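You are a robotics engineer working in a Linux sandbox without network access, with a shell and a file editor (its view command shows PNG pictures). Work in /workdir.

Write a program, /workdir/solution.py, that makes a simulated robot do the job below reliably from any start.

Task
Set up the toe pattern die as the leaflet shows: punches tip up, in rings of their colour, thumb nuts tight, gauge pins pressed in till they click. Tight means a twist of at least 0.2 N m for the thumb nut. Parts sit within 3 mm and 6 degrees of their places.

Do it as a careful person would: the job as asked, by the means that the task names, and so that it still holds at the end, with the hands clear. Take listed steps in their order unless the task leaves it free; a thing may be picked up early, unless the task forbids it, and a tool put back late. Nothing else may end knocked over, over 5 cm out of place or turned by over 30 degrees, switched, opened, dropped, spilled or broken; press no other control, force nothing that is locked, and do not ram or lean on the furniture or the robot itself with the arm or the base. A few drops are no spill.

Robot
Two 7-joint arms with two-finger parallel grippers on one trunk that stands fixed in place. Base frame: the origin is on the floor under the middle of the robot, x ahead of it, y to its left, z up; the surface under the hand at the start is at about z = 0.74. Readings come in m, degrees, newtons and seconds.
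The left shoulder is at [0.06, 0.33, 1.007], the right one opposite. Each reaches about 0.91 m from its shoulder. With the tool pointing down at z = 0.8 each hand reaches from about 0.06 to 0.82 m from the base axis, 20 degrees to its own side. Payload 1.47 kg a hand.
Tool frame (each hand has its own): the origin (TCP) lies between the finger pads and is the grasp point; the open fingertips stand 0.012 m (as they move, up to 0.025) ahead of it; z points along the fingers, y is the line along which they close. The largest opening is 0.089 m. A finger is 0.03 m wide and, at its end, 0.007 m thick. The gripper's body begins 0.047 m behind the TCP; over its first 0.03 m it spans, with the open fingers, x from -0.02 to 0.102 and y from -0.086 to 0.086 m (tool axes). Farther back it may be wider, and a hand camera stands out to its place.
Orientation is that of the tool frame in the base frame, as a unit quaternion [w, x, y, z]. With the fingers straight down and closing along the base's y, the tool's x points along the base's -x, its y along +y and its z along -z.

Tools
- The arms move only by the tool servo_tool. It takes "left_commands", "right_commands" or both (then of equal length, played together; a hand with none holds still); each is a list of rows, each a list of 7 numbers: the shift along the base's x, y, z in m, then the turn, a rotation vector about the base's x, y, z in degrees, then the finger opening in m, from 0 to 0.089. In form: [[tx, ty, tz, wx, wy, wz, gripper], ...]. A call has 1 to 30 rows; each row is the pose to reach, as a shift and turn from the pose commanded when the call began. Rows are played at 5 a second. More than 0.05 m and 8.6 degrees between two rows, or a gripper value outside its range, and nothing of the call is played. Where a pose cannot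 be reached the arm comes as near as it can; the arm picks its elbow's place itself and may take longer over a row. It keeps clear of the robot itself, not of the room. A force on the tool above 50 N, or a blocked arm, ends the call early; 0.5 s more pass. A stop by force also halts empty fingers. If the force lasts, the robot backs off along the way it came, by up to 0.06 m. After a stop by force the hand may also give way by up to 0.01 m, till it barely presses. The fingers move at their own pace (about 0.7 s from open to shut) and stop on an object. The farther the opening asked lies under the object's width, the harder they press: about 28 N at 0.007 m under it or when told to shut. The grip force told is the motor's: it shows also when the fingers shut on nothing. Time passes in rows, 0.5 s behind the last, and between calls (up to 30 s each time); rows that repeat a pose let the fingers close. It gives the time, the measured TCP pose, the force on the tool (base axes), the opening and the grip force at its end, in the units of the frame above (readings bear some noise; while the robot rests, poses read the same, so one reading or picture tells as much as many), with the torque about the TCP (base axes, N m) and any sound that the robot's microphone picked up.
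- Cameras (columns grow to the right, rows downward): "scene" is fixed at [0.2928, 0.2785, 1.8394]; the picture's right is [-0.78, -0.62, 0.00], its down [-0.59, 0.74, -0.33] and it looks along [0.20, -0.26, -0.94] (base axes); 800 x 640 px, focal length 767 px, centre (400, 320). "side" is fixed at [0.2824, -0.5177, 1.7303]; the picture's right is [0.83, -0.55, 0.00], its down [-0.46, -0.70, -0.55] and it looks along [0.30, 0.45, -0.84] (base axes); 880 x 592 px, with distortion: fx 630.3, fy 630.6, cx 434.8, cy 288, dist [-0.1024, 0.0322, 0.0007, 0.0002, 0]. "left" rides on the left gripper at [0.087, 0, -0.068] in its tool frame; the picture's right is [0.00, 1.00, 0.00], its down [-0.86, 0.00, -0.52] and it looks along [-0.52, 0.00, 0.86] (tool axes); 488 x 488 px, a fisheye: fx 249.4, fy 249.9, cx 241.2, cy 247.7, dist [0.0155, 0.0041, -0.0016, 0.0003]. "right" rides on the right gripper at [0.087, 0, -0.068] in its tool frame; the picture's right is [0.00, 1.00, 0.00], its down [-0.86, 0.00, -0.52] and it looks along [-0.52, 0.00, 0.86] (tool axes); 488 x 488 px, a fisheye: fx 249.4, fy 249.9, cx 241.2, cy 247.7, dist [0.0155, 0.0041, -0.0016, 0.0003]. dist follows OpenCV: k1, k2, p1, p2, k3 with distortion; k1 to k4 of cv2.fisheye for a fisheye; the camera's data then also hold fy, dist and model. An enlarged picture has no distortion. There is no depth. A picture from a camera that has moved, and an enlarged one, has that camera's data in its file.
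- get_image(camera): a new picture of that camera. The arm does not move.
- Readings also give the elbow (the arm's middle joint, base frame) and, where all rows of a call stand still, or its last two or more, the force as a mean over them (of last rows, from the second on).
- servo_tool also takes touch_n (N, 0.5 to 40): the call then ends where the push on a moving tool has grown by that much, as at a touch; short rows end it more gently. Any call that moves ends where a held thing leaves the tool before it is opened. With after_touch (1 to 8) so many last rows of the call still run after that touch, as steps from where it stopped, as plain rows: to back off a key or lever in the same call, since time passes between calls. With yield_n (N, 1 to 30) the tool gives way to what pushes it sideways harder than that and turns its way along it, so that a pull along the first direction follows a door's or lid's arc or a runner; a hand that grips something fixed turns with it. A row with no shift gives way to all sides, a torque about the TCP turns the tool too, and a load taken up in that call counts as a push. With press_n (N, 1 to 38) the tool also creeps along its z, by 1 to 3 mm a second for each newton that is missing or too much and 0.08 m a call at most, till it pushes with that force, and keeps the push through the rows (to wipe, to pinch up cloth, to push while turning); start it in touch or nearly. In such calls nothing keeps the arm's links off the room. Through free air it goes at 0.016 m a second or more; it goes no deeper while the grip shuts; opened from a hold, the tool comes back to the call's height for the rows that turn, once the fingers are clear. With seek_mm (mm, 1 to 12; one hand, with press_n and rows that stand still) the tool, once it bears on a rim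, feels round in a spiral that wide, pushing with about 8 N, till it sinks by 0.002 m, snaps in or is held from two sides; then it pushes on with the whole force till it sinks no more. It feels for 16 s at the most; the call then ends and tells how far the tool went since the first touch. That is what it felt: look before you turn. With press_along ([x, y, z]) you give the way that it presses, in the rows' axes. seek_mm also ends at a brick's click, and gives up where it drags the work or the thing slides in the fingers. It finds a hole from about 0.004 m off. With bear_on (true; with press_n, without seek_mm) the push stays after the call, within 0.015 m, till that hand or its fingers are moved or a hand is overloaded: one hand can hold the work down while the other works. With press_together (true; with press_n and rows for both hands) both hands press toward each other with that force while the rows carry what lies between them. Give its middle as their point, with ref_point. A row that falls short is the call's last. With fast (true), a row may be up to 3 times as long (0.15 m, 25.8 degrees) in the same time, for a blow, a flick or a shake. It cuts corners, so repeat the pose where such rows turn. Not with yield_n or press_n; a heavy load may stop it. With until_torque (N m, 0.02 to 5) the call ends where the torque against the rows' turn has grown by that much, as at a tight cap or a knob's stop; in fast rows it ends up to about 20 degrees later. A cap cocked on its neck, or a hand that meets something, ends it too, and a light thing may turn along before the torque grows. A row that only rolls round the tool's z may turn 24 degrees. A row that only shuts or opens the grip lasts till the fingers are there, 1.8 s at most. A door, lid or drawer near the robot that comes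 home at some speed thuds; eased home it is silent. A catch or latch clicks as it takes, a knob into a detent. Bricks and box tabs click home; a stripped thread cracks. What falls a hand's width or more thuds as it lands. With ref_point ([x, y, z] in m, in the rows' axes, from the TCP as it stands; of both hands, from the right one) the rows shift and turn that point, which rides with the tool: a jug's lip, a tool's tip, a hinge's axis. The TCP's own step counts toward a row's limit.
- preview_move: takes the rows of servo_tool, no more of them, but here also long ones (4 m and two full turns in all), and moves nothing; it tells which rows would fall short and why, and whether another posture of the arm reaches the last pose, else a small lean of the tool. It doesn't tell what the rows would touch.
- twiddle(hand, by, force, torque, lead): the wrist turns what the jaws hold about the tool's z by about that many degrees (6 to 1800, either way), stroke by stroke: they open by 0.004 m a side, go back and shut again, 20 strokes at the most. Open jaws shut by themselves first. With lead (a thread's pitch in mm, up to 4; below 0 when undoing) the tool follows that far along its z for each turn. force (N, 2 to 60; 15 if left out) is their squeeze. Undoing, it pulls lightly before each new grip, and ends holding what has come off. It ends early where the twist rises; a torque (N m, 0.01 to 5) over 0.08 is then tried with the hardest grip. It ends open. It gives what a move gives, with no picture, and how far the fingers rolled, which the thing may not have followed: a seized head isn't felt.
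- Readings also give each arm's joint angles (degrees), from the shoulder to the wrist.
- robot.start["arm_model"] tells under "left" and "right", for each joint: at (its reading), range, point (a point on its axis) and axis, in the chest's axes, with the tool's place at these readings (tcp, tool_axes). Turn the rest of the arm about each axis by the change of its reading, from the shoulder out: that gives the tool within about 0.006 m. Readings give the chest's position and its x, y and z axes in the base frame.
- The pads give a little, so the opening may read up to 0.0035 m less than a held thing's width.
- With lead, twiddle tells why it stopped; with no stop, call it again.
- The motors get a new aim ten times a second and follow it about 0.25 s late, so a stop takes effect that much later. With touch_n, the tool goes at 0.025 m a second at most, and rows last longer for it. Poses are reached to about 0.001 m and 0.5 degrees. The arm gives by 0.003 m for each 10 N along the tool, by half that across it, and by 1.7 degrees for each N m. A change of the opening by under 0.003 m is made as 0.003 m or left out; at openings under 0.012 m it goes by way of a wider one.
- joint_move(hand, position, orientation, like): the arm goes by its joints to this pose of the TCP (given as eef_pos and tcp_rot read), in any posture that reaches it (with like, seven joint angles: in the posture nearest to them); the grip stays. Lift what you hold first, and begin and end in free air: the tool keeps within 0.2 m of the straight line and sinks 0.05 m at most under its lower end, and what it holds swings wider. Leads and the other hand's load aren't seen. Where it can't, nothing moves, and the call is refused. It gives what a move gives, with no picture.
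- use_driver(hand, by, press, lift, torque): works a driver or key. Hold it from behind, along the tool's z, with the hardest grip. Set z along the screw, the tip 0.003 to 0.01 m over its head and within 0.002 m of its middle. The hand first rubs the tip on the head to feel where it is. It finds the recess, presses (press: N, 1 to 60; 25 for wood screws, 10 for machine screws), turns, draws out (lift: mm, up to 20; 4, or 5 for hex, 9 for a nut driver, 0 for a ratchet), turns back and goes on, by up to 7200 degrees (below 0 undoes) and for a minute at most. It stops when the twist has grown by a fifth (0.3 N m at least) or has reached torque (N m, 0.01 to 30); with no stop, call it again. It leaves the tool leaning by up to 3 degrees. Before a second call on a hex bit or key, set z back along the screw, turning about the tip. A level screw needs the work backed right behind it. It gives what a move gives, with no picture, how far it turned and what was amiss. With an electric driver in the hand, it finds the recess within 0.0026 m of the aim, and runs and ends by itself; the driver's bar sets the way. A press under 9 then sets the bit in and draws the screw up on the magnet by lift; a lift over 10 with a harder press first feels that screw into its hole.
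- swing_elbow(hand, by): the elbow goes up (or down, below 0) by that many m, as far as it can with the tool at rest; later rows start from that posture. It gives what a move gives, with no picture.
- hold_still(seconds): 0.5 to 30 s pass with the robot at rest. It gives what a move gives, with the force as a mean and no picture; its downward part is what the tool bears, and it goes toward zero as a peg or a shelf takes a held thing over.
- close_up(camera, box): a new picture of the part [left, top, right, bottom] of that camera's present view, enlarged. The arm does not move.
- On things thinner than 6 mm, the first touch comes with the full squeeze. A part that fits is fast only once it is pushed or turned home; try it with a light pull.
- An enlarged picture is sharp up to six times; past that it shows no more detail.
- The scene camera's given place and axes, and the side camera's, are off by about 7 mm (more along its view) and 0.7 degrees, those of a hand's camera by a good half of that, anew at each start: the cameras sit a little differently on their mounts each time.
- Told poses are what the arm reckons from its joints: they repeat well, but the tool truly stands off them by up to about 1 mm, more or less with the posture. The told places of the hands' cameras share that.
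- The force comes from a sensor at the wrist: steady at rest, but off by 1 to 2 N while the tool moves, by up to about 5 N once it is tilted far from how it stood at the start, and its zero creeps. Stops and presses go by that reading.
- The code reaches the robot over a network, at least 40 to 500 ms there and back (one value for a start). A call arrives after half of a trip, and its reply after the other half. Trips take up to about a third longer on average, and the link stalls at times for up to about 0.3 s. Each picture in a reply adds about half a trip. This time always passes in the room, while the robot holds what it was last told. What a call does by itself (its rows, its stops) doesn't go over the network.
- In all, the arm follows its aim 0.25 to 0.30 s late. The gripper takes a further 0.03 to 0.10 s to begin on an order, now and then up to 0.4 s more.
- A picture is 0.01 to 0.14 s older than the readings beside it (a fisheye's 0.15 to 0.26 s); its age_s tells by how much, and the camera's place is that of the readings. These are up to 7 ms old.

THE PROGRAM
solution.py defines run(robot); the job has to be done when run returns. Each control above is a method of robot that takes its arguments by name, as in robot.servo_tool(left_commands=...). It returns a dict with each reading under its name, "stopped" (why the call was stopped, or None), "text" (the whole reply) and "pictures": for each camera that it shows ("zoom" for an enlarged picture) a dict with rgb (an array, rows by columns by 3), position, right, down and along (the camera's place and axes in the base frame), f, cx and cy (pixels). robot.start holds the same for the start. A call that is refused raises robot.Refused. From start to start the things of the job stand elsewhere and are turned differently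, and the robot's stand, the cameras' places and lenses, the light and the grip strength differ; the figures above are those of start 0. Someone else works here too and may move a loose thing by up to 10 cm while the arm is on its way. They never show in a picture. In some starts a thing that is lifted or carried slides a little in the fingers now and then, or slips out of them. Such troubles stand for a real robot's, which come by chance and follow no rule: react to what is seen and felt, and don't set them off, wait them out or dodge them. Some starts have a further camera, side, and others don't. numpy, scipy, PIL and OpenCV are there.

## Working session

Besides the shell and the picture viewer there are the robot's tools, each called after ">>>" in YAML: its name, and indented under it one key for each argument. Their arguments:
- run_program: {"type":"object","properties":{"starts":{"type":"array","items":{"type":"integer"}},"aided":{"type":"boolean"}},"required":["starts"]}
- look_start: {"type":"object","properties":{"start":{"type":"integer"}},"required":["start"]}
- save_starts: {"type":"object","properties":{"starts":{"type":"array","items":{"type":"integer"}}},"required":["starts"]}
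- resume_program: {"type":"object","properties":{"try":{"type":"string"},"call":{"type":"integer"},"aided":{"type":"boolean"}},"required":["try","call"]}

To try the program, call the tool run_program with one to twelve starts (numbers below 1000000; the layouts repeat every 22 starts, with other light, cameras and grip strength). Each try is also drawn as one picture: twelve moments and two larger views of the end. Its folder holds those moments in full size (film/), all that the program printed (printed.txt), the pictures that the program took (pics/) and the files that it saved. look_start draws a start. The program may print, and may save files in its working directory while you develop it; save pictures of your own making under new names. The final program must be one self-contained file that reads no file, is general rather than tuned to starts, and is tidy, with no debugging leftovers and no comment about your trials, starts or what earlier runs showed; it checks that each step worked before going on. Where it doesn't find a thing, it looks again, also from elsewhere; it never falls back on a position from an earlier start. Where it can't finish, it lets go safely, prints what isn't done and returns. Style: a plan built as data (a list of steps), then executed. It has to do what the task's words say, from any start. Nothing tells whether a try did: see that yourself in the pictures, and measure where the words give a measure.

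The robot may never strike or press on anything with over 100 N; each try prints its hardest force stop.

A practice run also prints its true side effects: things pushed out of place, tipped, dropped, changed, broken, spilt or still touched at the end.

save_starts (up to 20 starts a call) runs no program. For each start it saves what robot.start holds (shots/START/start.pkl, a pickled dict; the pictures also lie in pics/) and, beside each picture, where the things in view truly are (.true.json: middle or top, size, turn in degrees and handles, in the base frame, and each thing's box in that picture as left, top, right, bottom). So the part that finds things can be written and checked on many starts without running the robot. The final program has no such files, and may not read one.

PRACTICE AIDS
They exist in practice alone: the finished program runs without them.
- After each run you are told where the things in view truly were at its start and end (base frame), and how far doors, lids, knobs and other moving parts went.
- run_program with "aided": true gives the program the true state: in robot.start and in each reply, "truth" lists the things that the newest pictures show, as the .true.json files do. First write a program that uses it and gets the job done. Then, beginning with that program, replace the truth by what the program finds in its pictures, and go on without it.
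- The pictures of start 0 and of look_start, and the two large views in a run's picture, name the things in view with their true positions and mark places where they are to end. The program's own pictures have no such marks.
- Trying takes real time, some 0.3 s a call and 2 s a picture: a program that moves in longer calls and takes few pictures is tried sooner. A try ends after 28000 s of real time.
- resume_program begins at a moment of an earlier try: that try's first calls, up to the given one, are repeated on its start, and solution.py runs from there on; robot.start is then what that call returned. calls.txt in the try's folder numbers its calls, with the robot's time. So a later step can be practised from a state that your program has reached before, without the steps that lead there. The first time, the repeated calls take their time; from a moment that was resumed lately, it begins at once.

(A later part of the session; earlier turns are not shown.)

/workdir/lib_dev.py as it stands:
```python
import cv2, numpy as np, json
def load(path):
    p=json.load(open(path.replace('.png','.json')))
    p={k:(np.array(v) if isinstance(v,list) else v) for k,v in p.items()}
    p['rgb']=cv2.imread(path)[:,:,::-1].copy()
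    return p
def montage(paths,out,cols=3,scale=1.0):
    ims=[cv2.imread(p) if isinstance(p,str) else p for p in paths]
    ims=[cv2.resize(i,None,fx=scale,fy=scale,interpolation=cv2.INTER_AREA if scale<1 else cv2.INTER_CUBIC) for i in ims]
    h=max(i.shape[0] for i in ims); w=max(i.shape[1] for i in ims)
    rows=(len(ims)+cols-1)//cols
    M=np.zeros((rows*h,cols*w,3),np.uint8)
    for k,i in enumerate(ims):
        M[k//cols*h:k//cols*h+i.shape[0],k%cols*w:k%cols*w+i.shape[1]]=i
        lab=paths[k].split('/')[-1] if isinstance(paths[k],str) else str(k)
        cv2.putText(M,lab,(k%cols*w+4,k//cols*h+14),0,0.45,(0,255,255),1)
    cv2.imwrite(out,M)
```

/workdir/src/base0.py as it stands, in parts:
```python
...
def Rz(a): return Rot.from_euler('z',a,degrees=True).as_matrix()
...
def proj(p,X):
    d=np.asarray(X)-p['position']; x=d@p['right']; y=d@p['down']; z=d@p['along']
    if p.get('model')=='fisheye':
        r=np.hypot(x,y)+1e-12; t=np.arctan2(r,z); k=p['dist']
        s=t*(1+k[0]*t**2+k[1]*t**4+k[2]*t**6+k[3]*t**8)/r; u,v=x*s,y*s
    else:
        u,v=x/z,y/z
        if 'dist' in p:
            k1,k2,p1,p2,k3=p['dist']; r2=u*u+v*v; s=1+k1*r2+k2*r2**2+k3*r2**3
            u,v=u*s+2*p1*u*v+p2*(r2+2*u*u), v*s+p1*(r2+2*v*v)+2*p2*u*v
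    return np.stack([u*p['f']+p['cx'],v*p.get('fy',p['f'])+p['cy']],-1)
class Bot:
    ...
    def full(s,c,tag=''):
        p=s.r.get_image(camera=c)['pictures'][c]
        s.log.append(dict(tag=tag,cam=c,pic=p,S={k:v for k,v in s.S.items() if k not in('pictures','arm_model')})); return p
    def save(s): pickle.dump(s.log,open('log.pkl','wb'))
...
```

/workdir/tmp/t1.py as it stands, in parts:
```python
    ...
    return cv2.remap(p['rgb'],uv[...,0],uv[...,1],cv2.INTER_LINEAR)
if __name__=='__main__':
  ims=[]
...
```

```bash
cd /workdir; D=$(ls -d runs/*/ | tail -1); cat $D/printed.txt; ls $D; python3 -c "
from lib_dev import *
import pickle
L=pickle.load(open('$D/log.pkl','rb'))
I=lambda t:[l['pic']['rgb'][...,::-1].copy() for l in L if l['tag'] in t and (l['cam'] in('left','right') or l['tag']=='grip')]
montage(I(('die','stud')),'tmp/a.png',4)
montage(I(('block','plate')),'tmp/b.png',3)
montage(I(('grip',)),'tmp/c.png',3,0.8)
"
```

```text
go left [0.35 0.35 1.  ] err [ 0.1  0.3 -0.1] [ 0.2  0.1 -0.1] 0.0888 [-0.1, 0.3, 0.0] [34.4, -43.7, -29.4, 143.1, -20.5, 77.6, -118.2] []
go right [ 0.6   -0.022  0.91 ] err [ 0.   0.6 -0.4] [-0.1 -0.2  0.1] 0.0888 [0.1, -0.1, 0.0] [61.6, 40.8, -45.7, 80.7, 29.5, 70.7, -156.8] []
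go right [ 0.6   -0.022  0.91 ] err [ 0.   0.3 -0.2] [-0.1 -0.2  0.1] 0.0888 [0.0, -0.2, -0.1] [61.6, 40.8, -45.7, 80.7, 29.5, 70.6, -156.8] []
go right [ 0.6   -0.022  0.91 ] err [-0.2  0.2 -0.2] [-0.  -0.1  0.1] 0.0888 [0.0, -0.1, 0.0] [65.0, 43.6, -51.9, 80.2, 34.5, 72.7, -119.3] []
go right [ 0.6   -0.022  0.91 ] err [ 0.2  0.1 -0.2] [-0.1 -0.1  0.2] 0.0888 [-0.1, 0.1, -0.1] [67.8, 46.7, -57.7, 79.7, 39.5, 74.8, -81.8] []
go right [ 0.6   -0.022  0.91 ] err [-0.3  0.4 -0.6] [-0.1 -0.   0.2] 0.0888 [0.1, 0.1, -0.1] [70.9, 51.3, -65.3, 79.1, 46.3, 78.3, -39.9] []
go right [ 0.6   -0.022  0.91 ] err [-0.3  0.  -0.4] [ 0.  -0.1 -0. ] 0.0888 [0.1, -0.1, -0.1] [72.7, 55.0, -70.7, 78.6, 51.4, 81.1, 3.2] []
go right [ 0.6   -0.022  0.91 ] err [ 0.3 -0.2  0.5] [-0.  -0.1  0.1] 0.0888 [-0.1, -0.3, 0.0] [73.7, 58.5, -75.4, 78.0, 55.9, 84.1, 46.5] []
go right [ 0.6   -0.022  0.91 ] err [ 0.   0.4 -0.3] [-0.1 -0.  -0. ] 0.0888 [0.2, 0.1, -0.2] [72.6, 55.2, -70.9, 78.4, 51.6, 81.4, 3.3] []
0.78 0 0 right hand would fall short: row 1 (row 1: the arm is stretched; short by 0.278 m and 0.0 degrees; no clear posture reaches the last pose from here)
0.78 0 20 right hand would fall short: row 1 (row 1: the arm is stretched; short by 0.185 m and 7.0 degrees; no clear posture reaches the last pose from here)
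0.78 30 0 right hand would fall short: row 1 (row 1: the arm is stretched; short by 0.204 m and 20.0 degrees; no clear posture reaches the last pose from here)
0.78 30 20 right hand would fall short: row 1 (row 1: the arm is stretched; short by 0.151 m and 17.0 degrees; no clear posture reaches the last pose from here)
0.83 0 0 right hand would fall short: row 1 (row 1: the arm is stretched; short by 0.277 m and 0.0 degrees; no clear posture reaches the last pose from here)
0.83 0 20 right hand would fall short: row 1 (row 1: the arm is stretched; short by 0.188 m and 8.0 degrees; no clear posture reaches the last pose from here)
0.83 30 0 right hand would fall short: row 1 (row 1: the arm is stretched; short by 0.196 m and 20.0 degrees; no clear posture reaches the last pose from here)
0.83 30 20 right hand would fall short: row 1 (row 1: the arm is stretched; short by 0.146 m and 18.0 degrees; no clear posture reaches the last pose from here)
0.9 0 0 right hand would fall short: row 1 (row 1: the arm is stretched; short by 0.284 m and 0.0 degrees; no clear posture reaches the last pose from here)
0.9 0 20 right hand would fall short: row 1 (row 1: the arm is stretched; short by 0.199 m and 8.0 degrees; no clear posture reaches the last pose from here)
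0.9 30 0 right hand would fall short: row 1 (row 1: the arm is stretched; short by 0.193 m and 21.0 degrees; no clear posture reaches the last pose from here)
0.9 30 20 right hand would fall short: row 1 (row 1: the arm is stretched; short by 0.151 m and 19.0 degrees; no clear posture reaches the last pose from here)
go right [ 0.622 -0.022  0.87 ] err [ 0.  -0.1 -0.1] [-0.1  0.3 -0.2] 0.0888 [0.0, -0.3, -0.1] [82.3, 58.9, -72.8, 92.7, 58.5, 59.2, -0.9] []
go right [ 0.622 -0.102  0.87 ] err [0.4 0.4 0.1] [ 0.  -0.2  0.1] 0.0888 [0.2, 0.2, -0.1] [50.8, 60.3, -61.1, 62.9, 50.0, 96.2, -1.3] []
go right [ 0.57  -0.307  0.87 ] err [ 0.1  0.5 -0.2] [ 0.  -0.1  0.2] 0.0888 [0.2, -0.2, -0.1] [68.8, 46.1, -79.5, 112.4, 50.2, 67.2, -31.2] []
go right [ 0.57  -0.307  0.87 ] err [0.2 0.1 0.1] [-0.   0.1  0.1] 0.0888 [-0.1, -0.1, -0.3] [83.9, 41.9, -84.7, 129.9, 67.2, 42.5, -42.6] []
go right [ 0.57  -0.307  0.87 ] err [0.5 0.4 0.3] [ 0.2 -0.1  0.2] 0.0888 [0.0, -0.3, -0.1] [63.7, 33.6, -69.2, 113.8, 37.3, 59.0, -113.3] []
go right [ 0.55 -0.2   0.95] err [ 0.1  0.5 -0.4] [-0.2 -0.   0.3] 0.0888 [0.1, -0.1, -0.2] [85.0, 47.3, -91.4, 106.7, 48.1, 79.6, -18.6] []
go right [ 0.65 -0.2   1.  ] err [-0.4 -0.1 -0.3] [0.1 0.3 0.2] 0.0071 [0.0, -0.5, -0.1] [99.5, 101.0, -90.3, 127.6, 174.9, 28.6, -74.6] []
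go right [ 0.65 -0.2   1.  ] err [ 0.1 -0.2 -0.2] [ 0. -0. -0.] 0.0888 [0.1, -0.4, -0.2] [99.4, 101.3, -90.3, 127.5, 175.2, 28.6, -74.7] []
go right [ 0.65 -0.2   1.  ] err [ 0.2  0.5 -0.2] [-0.  -0.1 -0.1] 0.0071 [0.2, -0.4, -0.2] [99.3, 114.7, -91.8, 127.8, 168.7, 29.7, -146.0] []
go left [0.62  0.324 0.89 ] err [ 0.1  0.  -0.4] [0.  0.  0.1] 0.0888 [-0.2, 0.1, 0.1] [32.6, 25.9, -37.2, 101.6, 18.0, 58.6, -74.3] []
go left [0.679 0.365 0.878] err [ 0.  -0.2 -0.5] [ 0.  0. -0.] 0.0888 [-0.4, 0.1, 0.1] [21.7, 38.4, -33.7, 84.3, 22.5, 64.1, -79.2] []
go left [0.599 0.324 0.864] err [ 0.   0.1 -0.1] [ 0.1 -0.1  0.1] 0.0888 [-0.1, 0.2, 0.2] [34.6, 24.1, -37.8, 108.8, 18.2, 53.0, -74.8] []
go left [0.519 0.283 0.866] err [-0.2  0.3  0. ] [ 0.1 -0.1  0.1] 0.0888 [-0.2, 0.2, 0.2] [44.8, 8.0, -39.6, 127.4, 7.0, 46.6, -62.3] []
calls.txt
film
film.png
log.pkl
pics
printed.txt
solution.py
```

View /workdir/tmp/a.png

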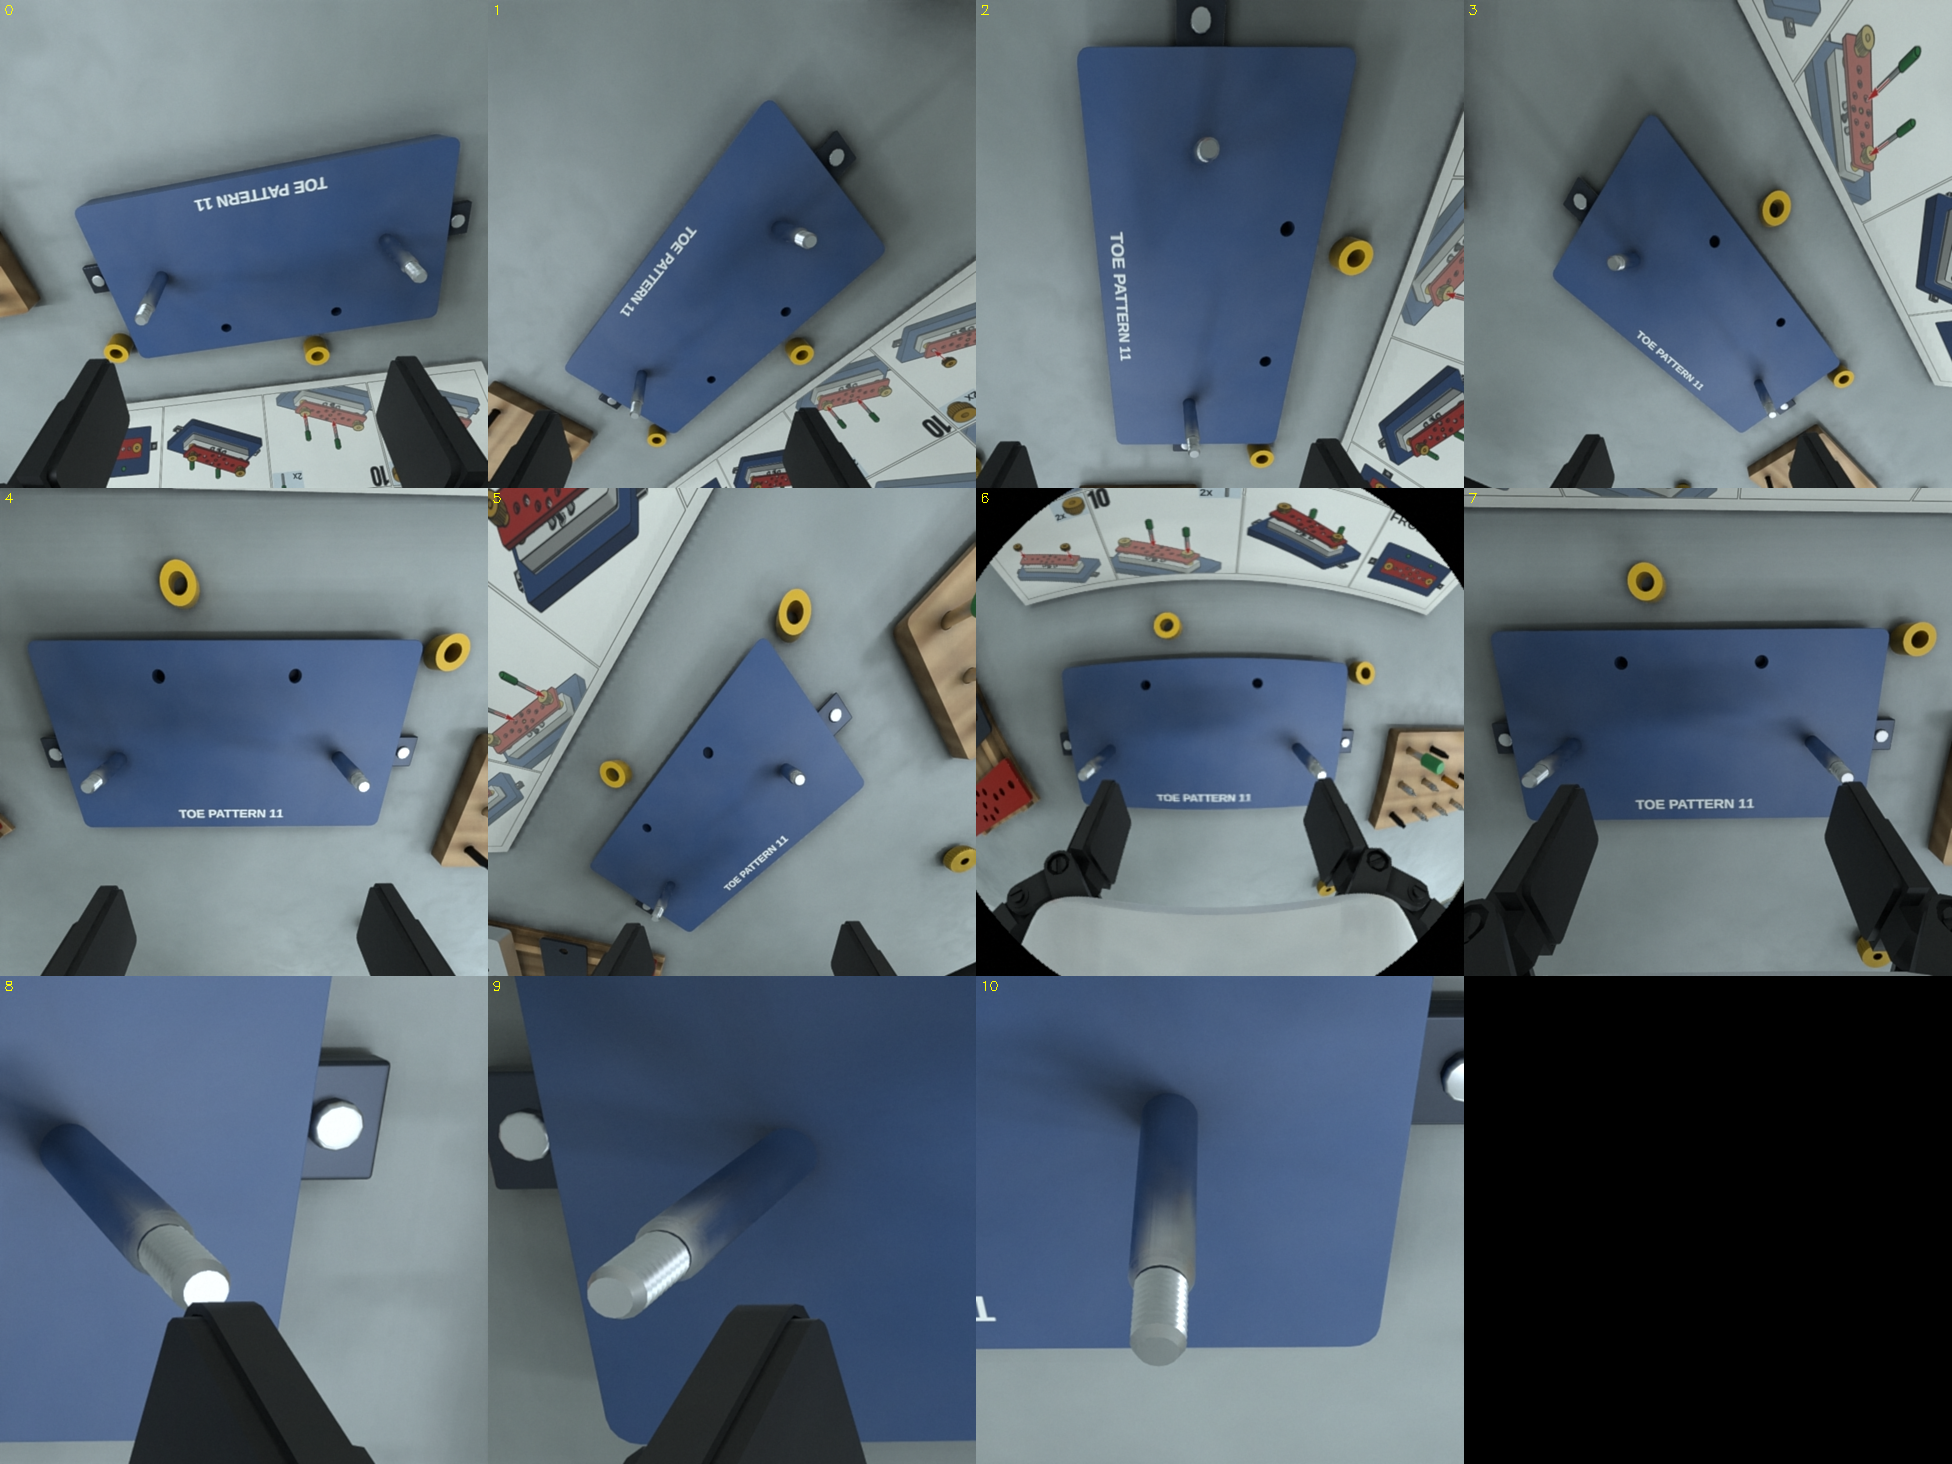

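View /workdir/tmp/b.png

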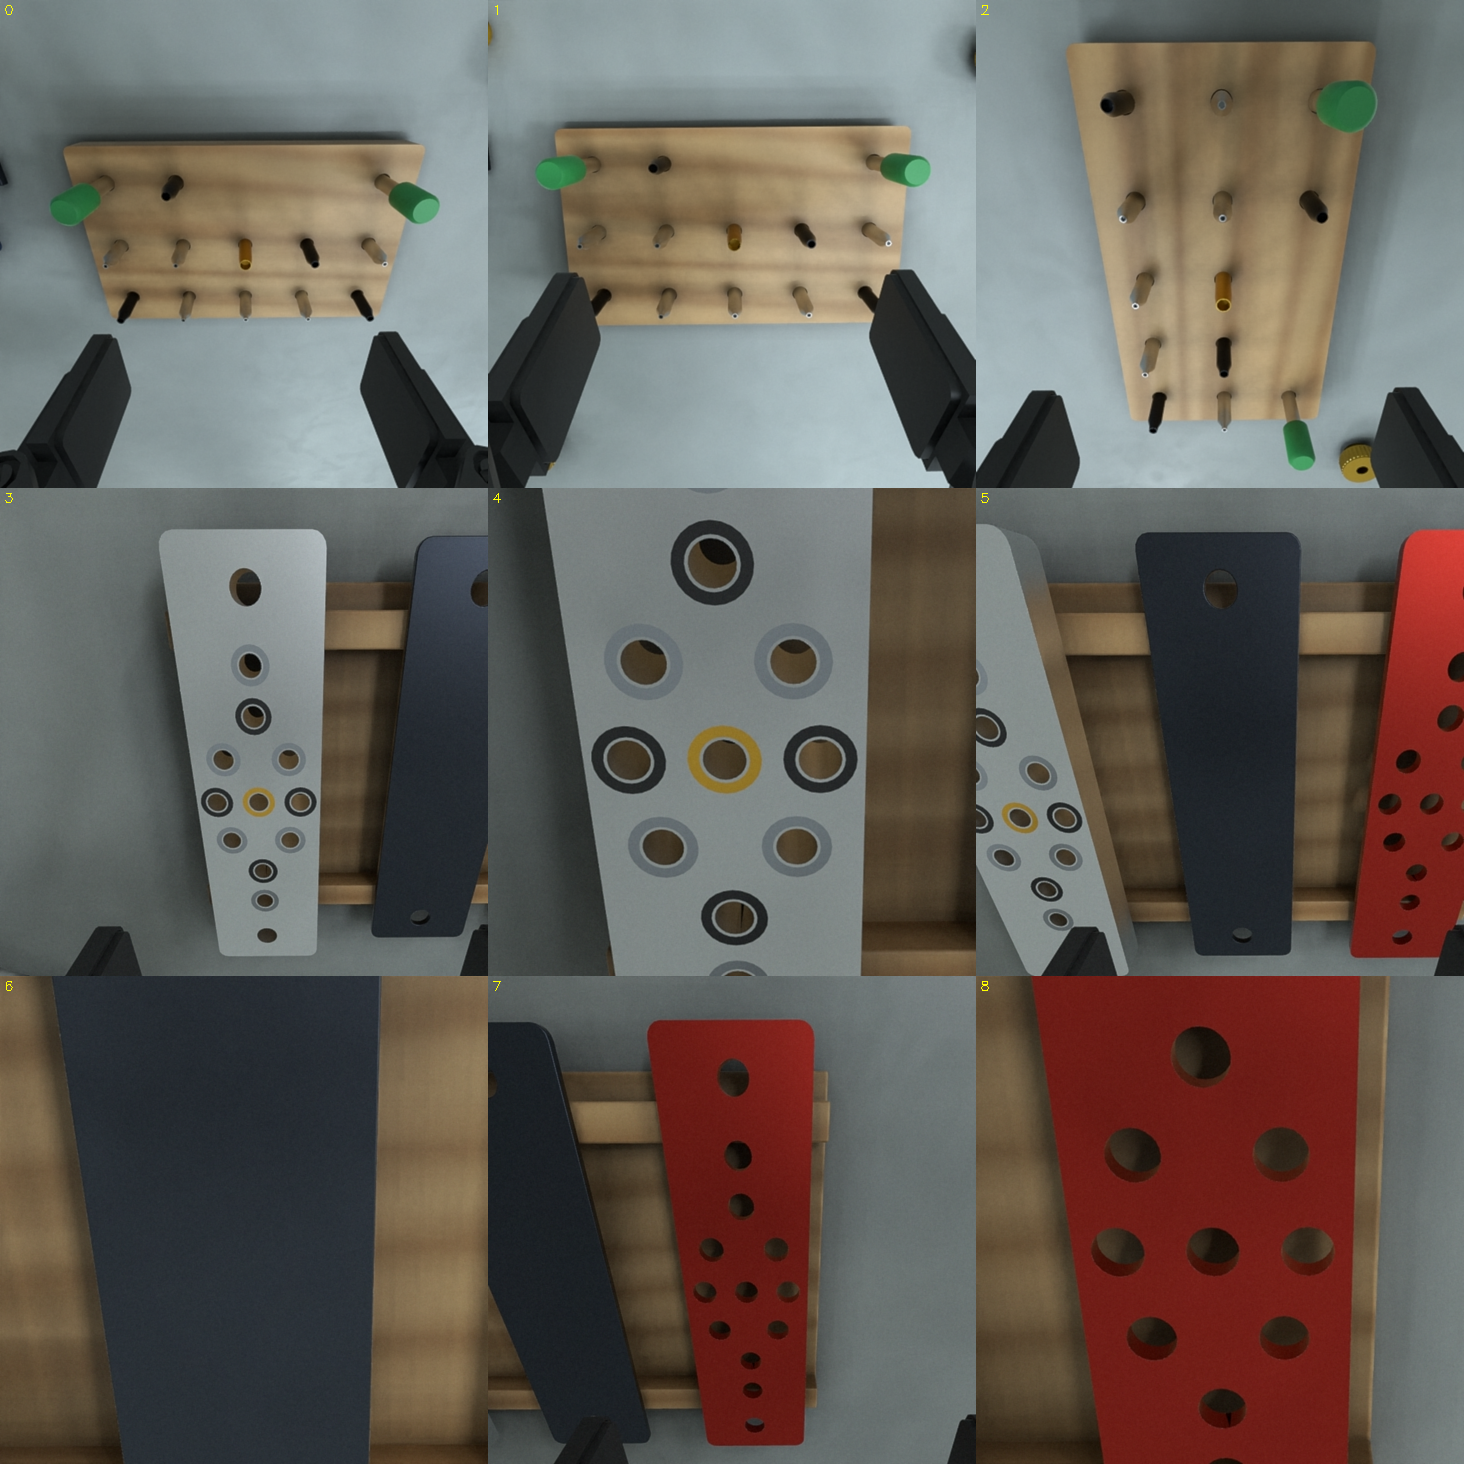

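View /workdir/tmp/c.png

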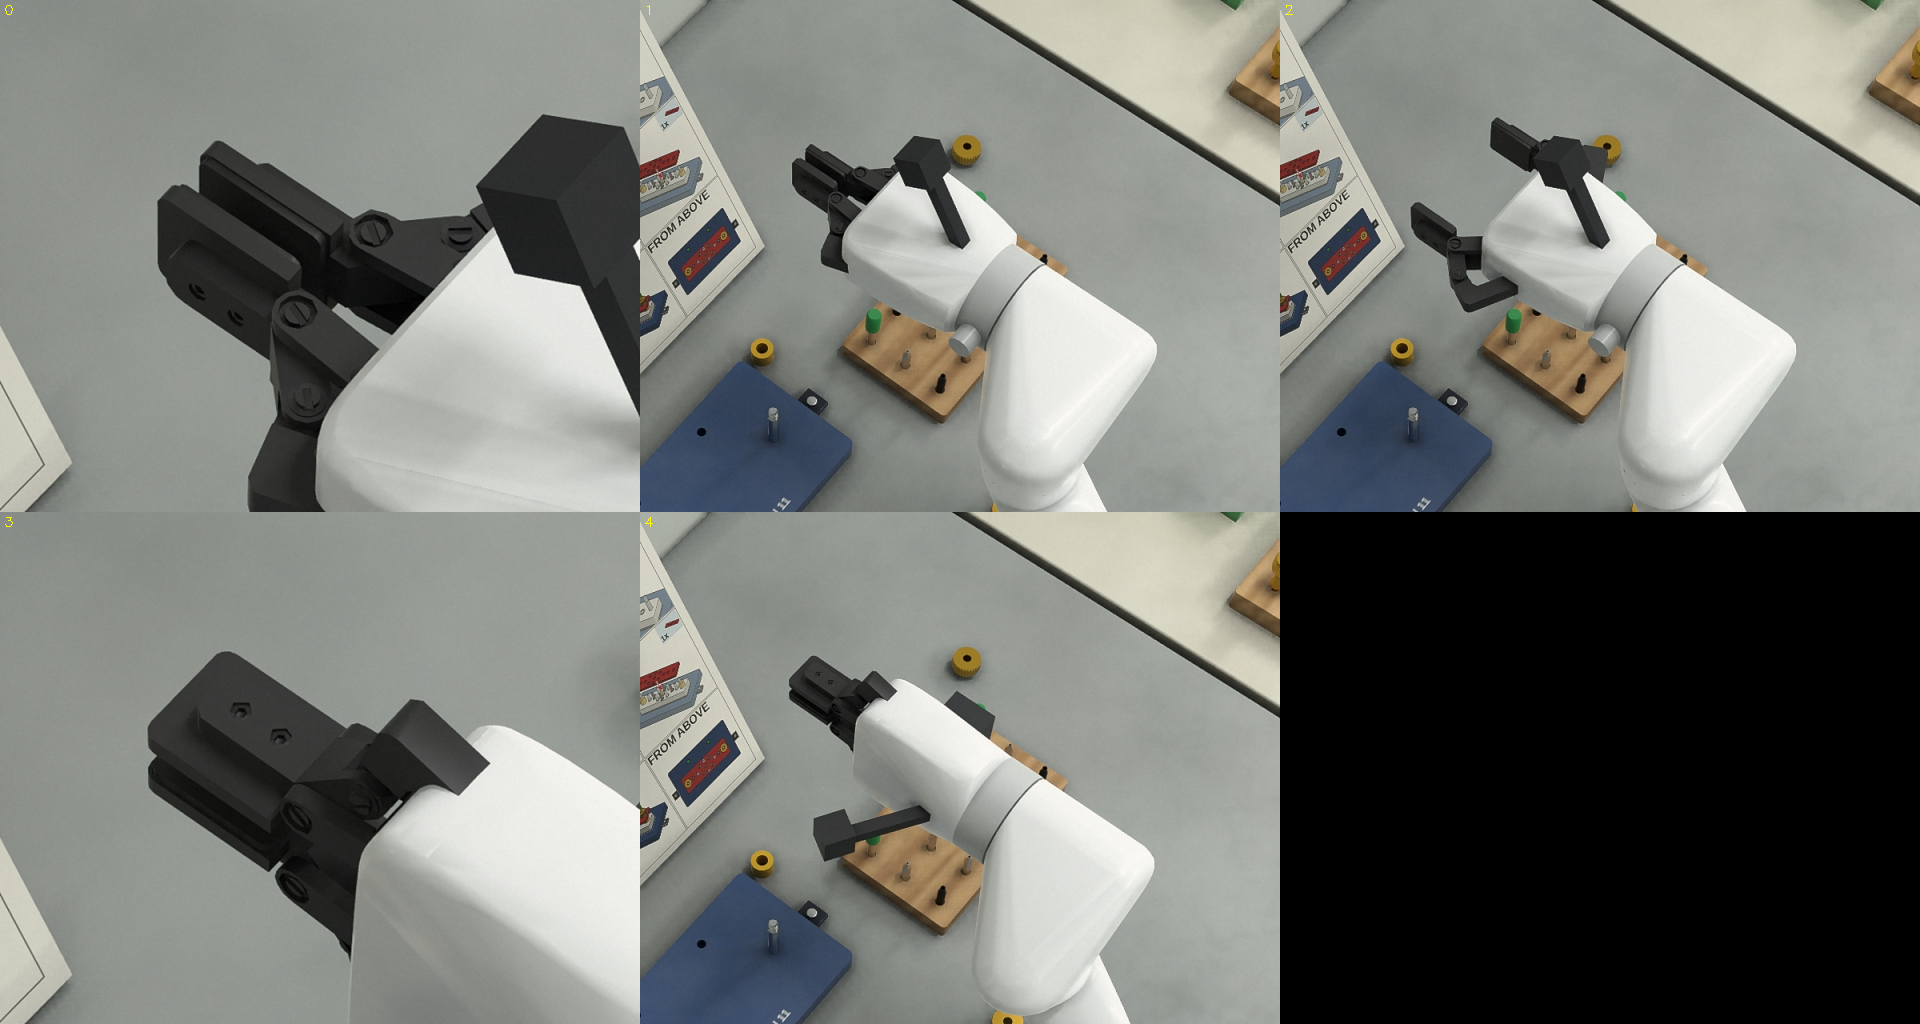

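```bash
cd /workdir; cat > tmp/t2.py <<'EOF'
import sys; sys.path.insert(0,'.'); sys.path.insert(0,'src')
from base0 import *
from lib_dev import *
from scipy.optimize import least_squares
from scipy.ndimage import map_coordinates, gaussian_filter1d
def edges(p,X,T,reach):
    uv=proj(p,X); t=proj(p,X+T*1e-4)-uv; t/=np.linalg.norm(t,axis=1)[:,None]; n=np.c_[-t[:,1],t[:,0]]
    s=np.arange(-reach-2,reach+2.01,0.5)
    G=uv[:,None,None]+s[None,:,None,None]*n[:,None,None]+np.array([-1,0,1])[None,None,:,None]*t[:,None,None]
    im=p['rgb'].astype(np.float32)
    prof=np.stack([map_coordinates(im[...,c],[G[...,1]+OFF,G[...,0]+OFF],order=1,mode='nearest') for c in range(3)],-1).mean(2)
    g=np.linalg.norm(gaussian_filter1d(prof,1.5,axis=1,order=1),axis=-1)
    k=np.argmax(g[:,4:-4],1)+4; i=np.arange(len(k)); a,b,c=g[i,k-1],g[i,k],g[i,k+1]
    ok=(b>=a)&(b>=c)&(b>1.5)&(uv>4).all(1)&(uv<np.array(im.shape[1::-1])-4).all(1)
    d=s[k]+0.25*(a-c)/np.minimum(a-2*b+c,-1e-9)
    return uv+d[:,None]*n,n,ok
OFF=-0.5
def circ(c,r,n=24):
    a=np.arange(n)*2*np.pi/n; u=np.c_[np.cos(a),np.sin(a),0*a]
    return np.array(c)+r*u,np.c_[-u[:,1],u[:,0],0*a]
def rect(L,W,top,bot,cam,n=30,m=0.008):
    X=[];T=[]
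    for ax,(h,o) in enumerate(((L/2,W/2),(W/2,L/2))):
        for sg in(-1,1):
            P=np.zeros((n,3)); P[:,ax]=np.linspace(-h+m,h-m,n); P[:,1-ax]=sg*o
            P[:,2]=bot if cam[1-ax]*sg>o else top
            t=np.zeros((n,3)); t[:,ax]=1; X.append(P);T.append(t)
    return np.vstack(X),np.vstack(T)
def cat(l): return np.vstack([a for a,b in l]),np.vstack([b for a,b in l])
def fit(x,f,reaches,draw=None):
    for reach in reaches:
        M=[edges(p,X,T,reach) for p,X,T in f(x)]
        def res(x): return np.concatenate([((proj(p,X)-m[0])*m[1]).sum(1)[m[2]] for (p,X,T),m in zip(f(x),M)])
        o=least_squares(res,x,loss='cauchy',f_scale=max(0.2,reach/8),x_scale='jac'); x=o.x
    print('med',np.median(abs(o.fun)),len(o.fun))
    if draw:
        ims=[]
        for p,X,T in f(x):
            im=cv2.resize(p['rgb'][...,::-1],None,fx=2,fy=2,interpolation=cv2.INTER_CUBIC)
            for u in proj(p,X): cv2.circle(im,tuple(int(v) for v in (u+OFF+0.5)*2),1,(0,0,255),-1)
            ims.append(im)
        montage(ims,draw,2 if len(ims)<5 else 3,1 if len(ims)<5 else 0.66)
    return x
def moved(p,d,w):
    q=dict(p); R=np.array([p['right'],p['down'],p['along']]).T
    U,_,V=np.linalg.svd(R); R=U@V
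    q['position']=p['position']+R@d; q['right'],q['down'],q['along']=(R@Rot.from_rotvec(w).as_matrix()).T
    return q
L=pickle.load(open('runs/006_start0/log.pkl','rb'))
if __name__=='__main__':
  for OFF in(0,-0.5):
    V=[l['pic'] for l in L if l['tag']=='die' and l['cam']=='right' and 'model' not in l['pic']]
    def f(x):
        out=[]
        for p in V:
            q=moved(p,x[:3],x[3:6]); c=x[6:9]; R=Rz(x[9])
            cam=R.T@(q['position']-c)
            X,T=cat([rect(x[10],x[11],0,0.74-c[2],cam),circ([x[12],x[13],0],x[14]),circ([x[12],-x[13],0],x[14])])
            out.append((q,X@R.T+c,T@R.T))
        return out
    x=np.array([0,0,0,0,0,0,0.622,-0.022,0.756,0,0.13,0.24,0.05,0.04,0.004])
    x=fit(x,f,[16,12,8,5,3,2,2],'tmp/a.png'); print(OFF,np.round(x*1e3,2))
    P=[l['pic'] for l in L if l['tag']=='plate']
    def hf(x):
        out=[]
        for p in P[:2]:
            c=x[:3]; R=Rz(-63)@Rot.from_rotvec(x[3:6]).as_matrix(); cam=R.T@(p['position']-c)
            m=[rect(.196,.056,0,-.018,cam),circ([x[6],0,0],x[7]),circ([-x[6],0,0],x[7])]
            H=[(0,0),(0,x[8]),(0,-x[8]),(x[9],0),(-x[9],0),(x[10],0),(-x[10],0)]+[(a*x[11],b*x[12]) for a in(1,-1) for b in(1,-1)]
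            for h in H: m+=[circ([*h,0],x[13]),circ([*h,0],x[14])]
            X,T=cat(m); out.append((p,X@R.T+c,T@R.T))
        return out
    x=np.array([0.699,0.365,0.778,0,0,0,0.08,0.0055,0.018,0.037,0.055,0.019,0.0135,0.0043,0.0072])
    x0=x.copy()
    def of(y):
        return [(p,X[:120],T[:120]) for p,X,T in hf(np.r_[y,x0[6:]])][:1]
    x[:6]=fit(x[:6],of,[25,12,6,3,2]); print(x[:6])
    x=fit(x,hf,[3,3,2,2,1.5],'tmp/b.png'); print(np.round(x*1e3,2))
EOF
python3 tmp/t2.py
```

```text
med 0.1430380556777478 1125
0 [-2.8000e-01  1.3500e+00 -1.8000e-01  7.4000e-01  6.3600e+00  6.8400e+00
  6.2568e+02 -1.0210e+01  7.6073e+02  8.2500e+00  1.3464e+02  2.4951e+02
  4.3470e+01  4.3580e+01  0.0000e+00]
med 0.03931673071253633 120
[7.00021995e-01 3.63831182e-01 7.81695382e-01 1.00582441e-02
 7.66823725e-04 3.06417009e-03]
med 0.1447613584531004 1146
[699.94 363.72 781.52   6.04   2.88   3.72  81.98   5.51  18.98  37.97
  56.98  19.99  13.99   4.3    7.34]
med 0.1376265000721066 927
-0.5 [-1.1000e-01  9.5000e-01 -2.7000e-01  1.7900e+00  4.0800e+00  7.3300e+00
  6.2572e+02 -1.3330e+01  7.5980e+02 -5.5650e+01  1.3529e+02  2.4430e+02
  4.4940e+01  4.5190e+01 -0.0000e+00]
med 0.043178484985316574 120
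[0.69975461 0.36384875 0.78185498 0.00983959 0.0017308  0.0037183 ]
med 0.13568612075044464 1141
[699.81 363.75 781.58   5.3    5.37   4.2   81.93   5.53  18.99  37.95
  56.9   19.97  13.99   4.29   7.34]
```

View /workdir/tmp/b.png

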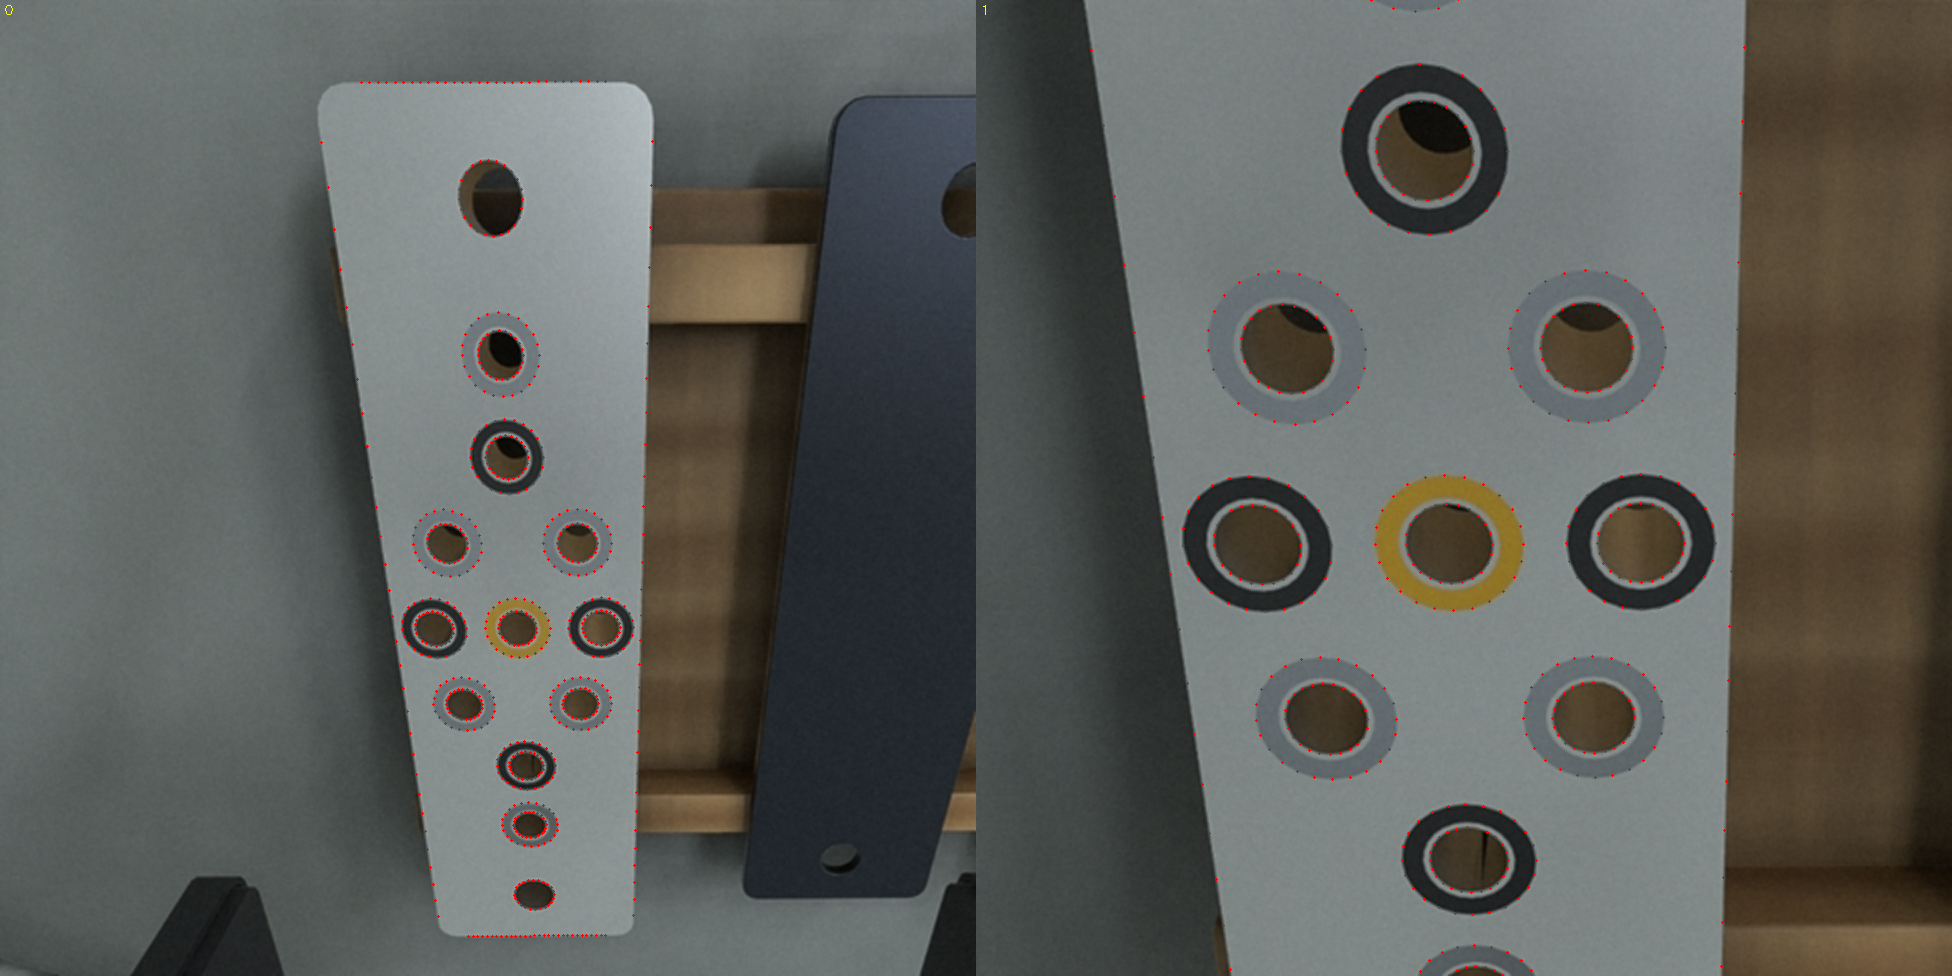

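```bash
cd /workdir; cat > tmp/t3.py <<'EOF'
import sys; sys.path.insert(0,'tmp')
import t2
from t2 import *
HOL=[(0,0),(0,.019),(0,-.019),(.038,0),(-.038,0),(.057,0),(-.057,0)]+[(a*.02,b*.014) for a in(1,-1) for b in(1,-1)]
P=[l['pic'] for l in L if l['tag']=='plate']
for off in (0,-0.25,-0.5,-0.75,-1):
    t2.OFF=off
    def hf(x):
        out=[]
        for p in P[:2]:
            c=x[:3]; R=Rz(-63)@Rot.from_rotvec(x[3:6]).as_matrix(); cam=R.T@(p['position']-c)
            m=[circ([.082,0,0],.0055),circ([-.082,0,0],.0055)]
            for h in HOL: m+=[circ([*h,0],.0043),circ([*h,0],.00735)]
            X,T=cat(m); out.append((p,X@R.T+c,T@R.T))
        return out
    x=fit(np.array([.6998,.36375,.7816,.005,.005,.004]),hf,[2,1.5,1.5]); print(off,np.round(x*1e3,2))
t2.OFF=-0.5
V=[l['pic'] for l in L if l['tag']=='die' and l['cam']=='right' and 'model' not in l['pic']]
def f(x,holes=True):
    out=[]
    for p in V:
        q=moved(p,x[:3],x[3:6]); c=x[6:9]; R=Rz(x[9])
        cam=R.T@(q['position']-c)
        m=[rect(x[10],x[11],0,0.74-c[2],cam)]
        if holes: m+=[circ([x[12],x[13],0],x[14]),circ([x[12],-x[13],0],x[14])]
        X,T=cat(m)
        out.append((q,X@R.T+c,T@R.T))
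    return out
x=np.array([0,0,0,0,0,0,0.6257,-0.0102,0.76,0,0.135,0.25,0.05,0.04,0.004])
x[:12]=fit(x[:12],lambda x:f(x,False),[8,5,3,2,2]); print(np.round(x*1e3,2))
def ortho(p,c,z,h,res):
    xs=np.arange(h[0],-h[0],-res)+c[0]; ys=np.arange(h[1],-h[1],-res)+c[1]
    X=np.stack([*np.meshgrid(xs,ys,indexing='ij'),np.full((len(xs),len(ys)),z)],-1)
    uv=proj(p,X).astype(np.float32)-0.5
    return cv2.remap(p['rgb'],uv[...,0],uv[...,1],cv2.INTER_CUBIC)
o=ortho(moved(V[4],x[:3],x[3:6]),x[6:8],x[8],(0.08,0.14),0.00025)
g=o.astype(int).sum(2); n,lab,st,cen=cv2.connectedComponentsWithStats((g<120).astype(np.uint8))
H=[(0.08-c[1]*0.00025,0.14-c[0]*0.00025,np.sqrt(s[4]/np.pi)*0.25) for c,s in zip(cen,st) if 300<s[4]<1500]; print(H)
x[12:14]=np.abs(H[0][:2])
x=fit(x,f,[3,2,2,1.5],'tmp/a.png'); print(np.round(x*1e3,2))
np.save('tmp/cal0.npy',x)
ims=[]
for l in L:
    if l['tag']=='stud':
        q=moved(l['pic'],x[:3],x[3:6]); k=len(ims); c=x[6:9]+[0,[-.082,.082,-.082][k],0]
        e=c-q['position']; e[2]=0; e/=np.linalg.norm(e); s=np.array([-e[1],e[0],0])
        im=cv2.resize(q['rgb'][...,::-1],None,fx=2,fy=2,interpolation=cv2.INTER_CUBIC)
        for z,r in((0,.005),(.0445,.005),(.0445,.004),(.056,.004),(.058,.003)):
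            for u in proj(q,circ(c+[0,0,z],r,40)[0]): cv2.circle(im,tuple(int(v) for v in u*2),1,(0,0,255),-1)
        ims.append(im)
montage(ims,'tmp/b.png',3,0.68)
EOF
python3 tmp/t3.py
```

```text
med 0.14644904580805032 991
0 [699.93 363.77 781.41   4.9    2.89   3.84]
med 0.13770070821985475 987
-0.25 [699.86 363.8  781.41   4.81   3.68   3.97]
med 0.13835778899979057 986
-0.5 [699.79 363.83 781.41   4.55   4.51   4.11]
med 0.14916595459711038 996
-0.75 [699.72 363.85 781.43   4.3    4.96   4.21]
med 0.17042436954304946 1003
-1 [699.65 363.86 781.47   4.02   5.27   4.33]
med 0.12422016184506955 816
[-6.8000e-01  1.0500e+00 -2.4000e-01  1.7200e+00  6.5300e+00  6.4600e+00
  6.2568e+02 -1.0170e+01  7.6017e+02  5.0730e+01  1.3509e+02  2.5023e+02
  5.0000e+01  4.0000e+01  4.0000e+00]
[(np.float64(0.07618459915611814), np.float64(0.13845305907172997), np.float64(3.0708191705463217)), (np.float64(0.06104755784061697), np.float64(-0.12884929305912596), np.float64(3.934185838987124)), (np.float64(0.04742725030826141), np.float64(0.04513995067817511), np.float64(4.016756447177361)), (np.float64(0.047448548812664915), np.float64(-0.045035620052770425), np.float64(3.8832886652883642)), (np.float64(-0.0054498502994011905), np.float64(-0.07950299401197605), np.float64(2.577735221873385))]
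med 0.12648776263763328 854
[-7.6000e-01  1.0200e+00 -2.3000e-01  1.6600e+00  6.8200e+00  6.3200e+00
  6.2568e+02 -1.0170e+01  7.6010e+02  6.6120e+01  1.3511e+02  2.5029e+02
  7.5210e+01  1.3965e+02  3.4700e+00]
```

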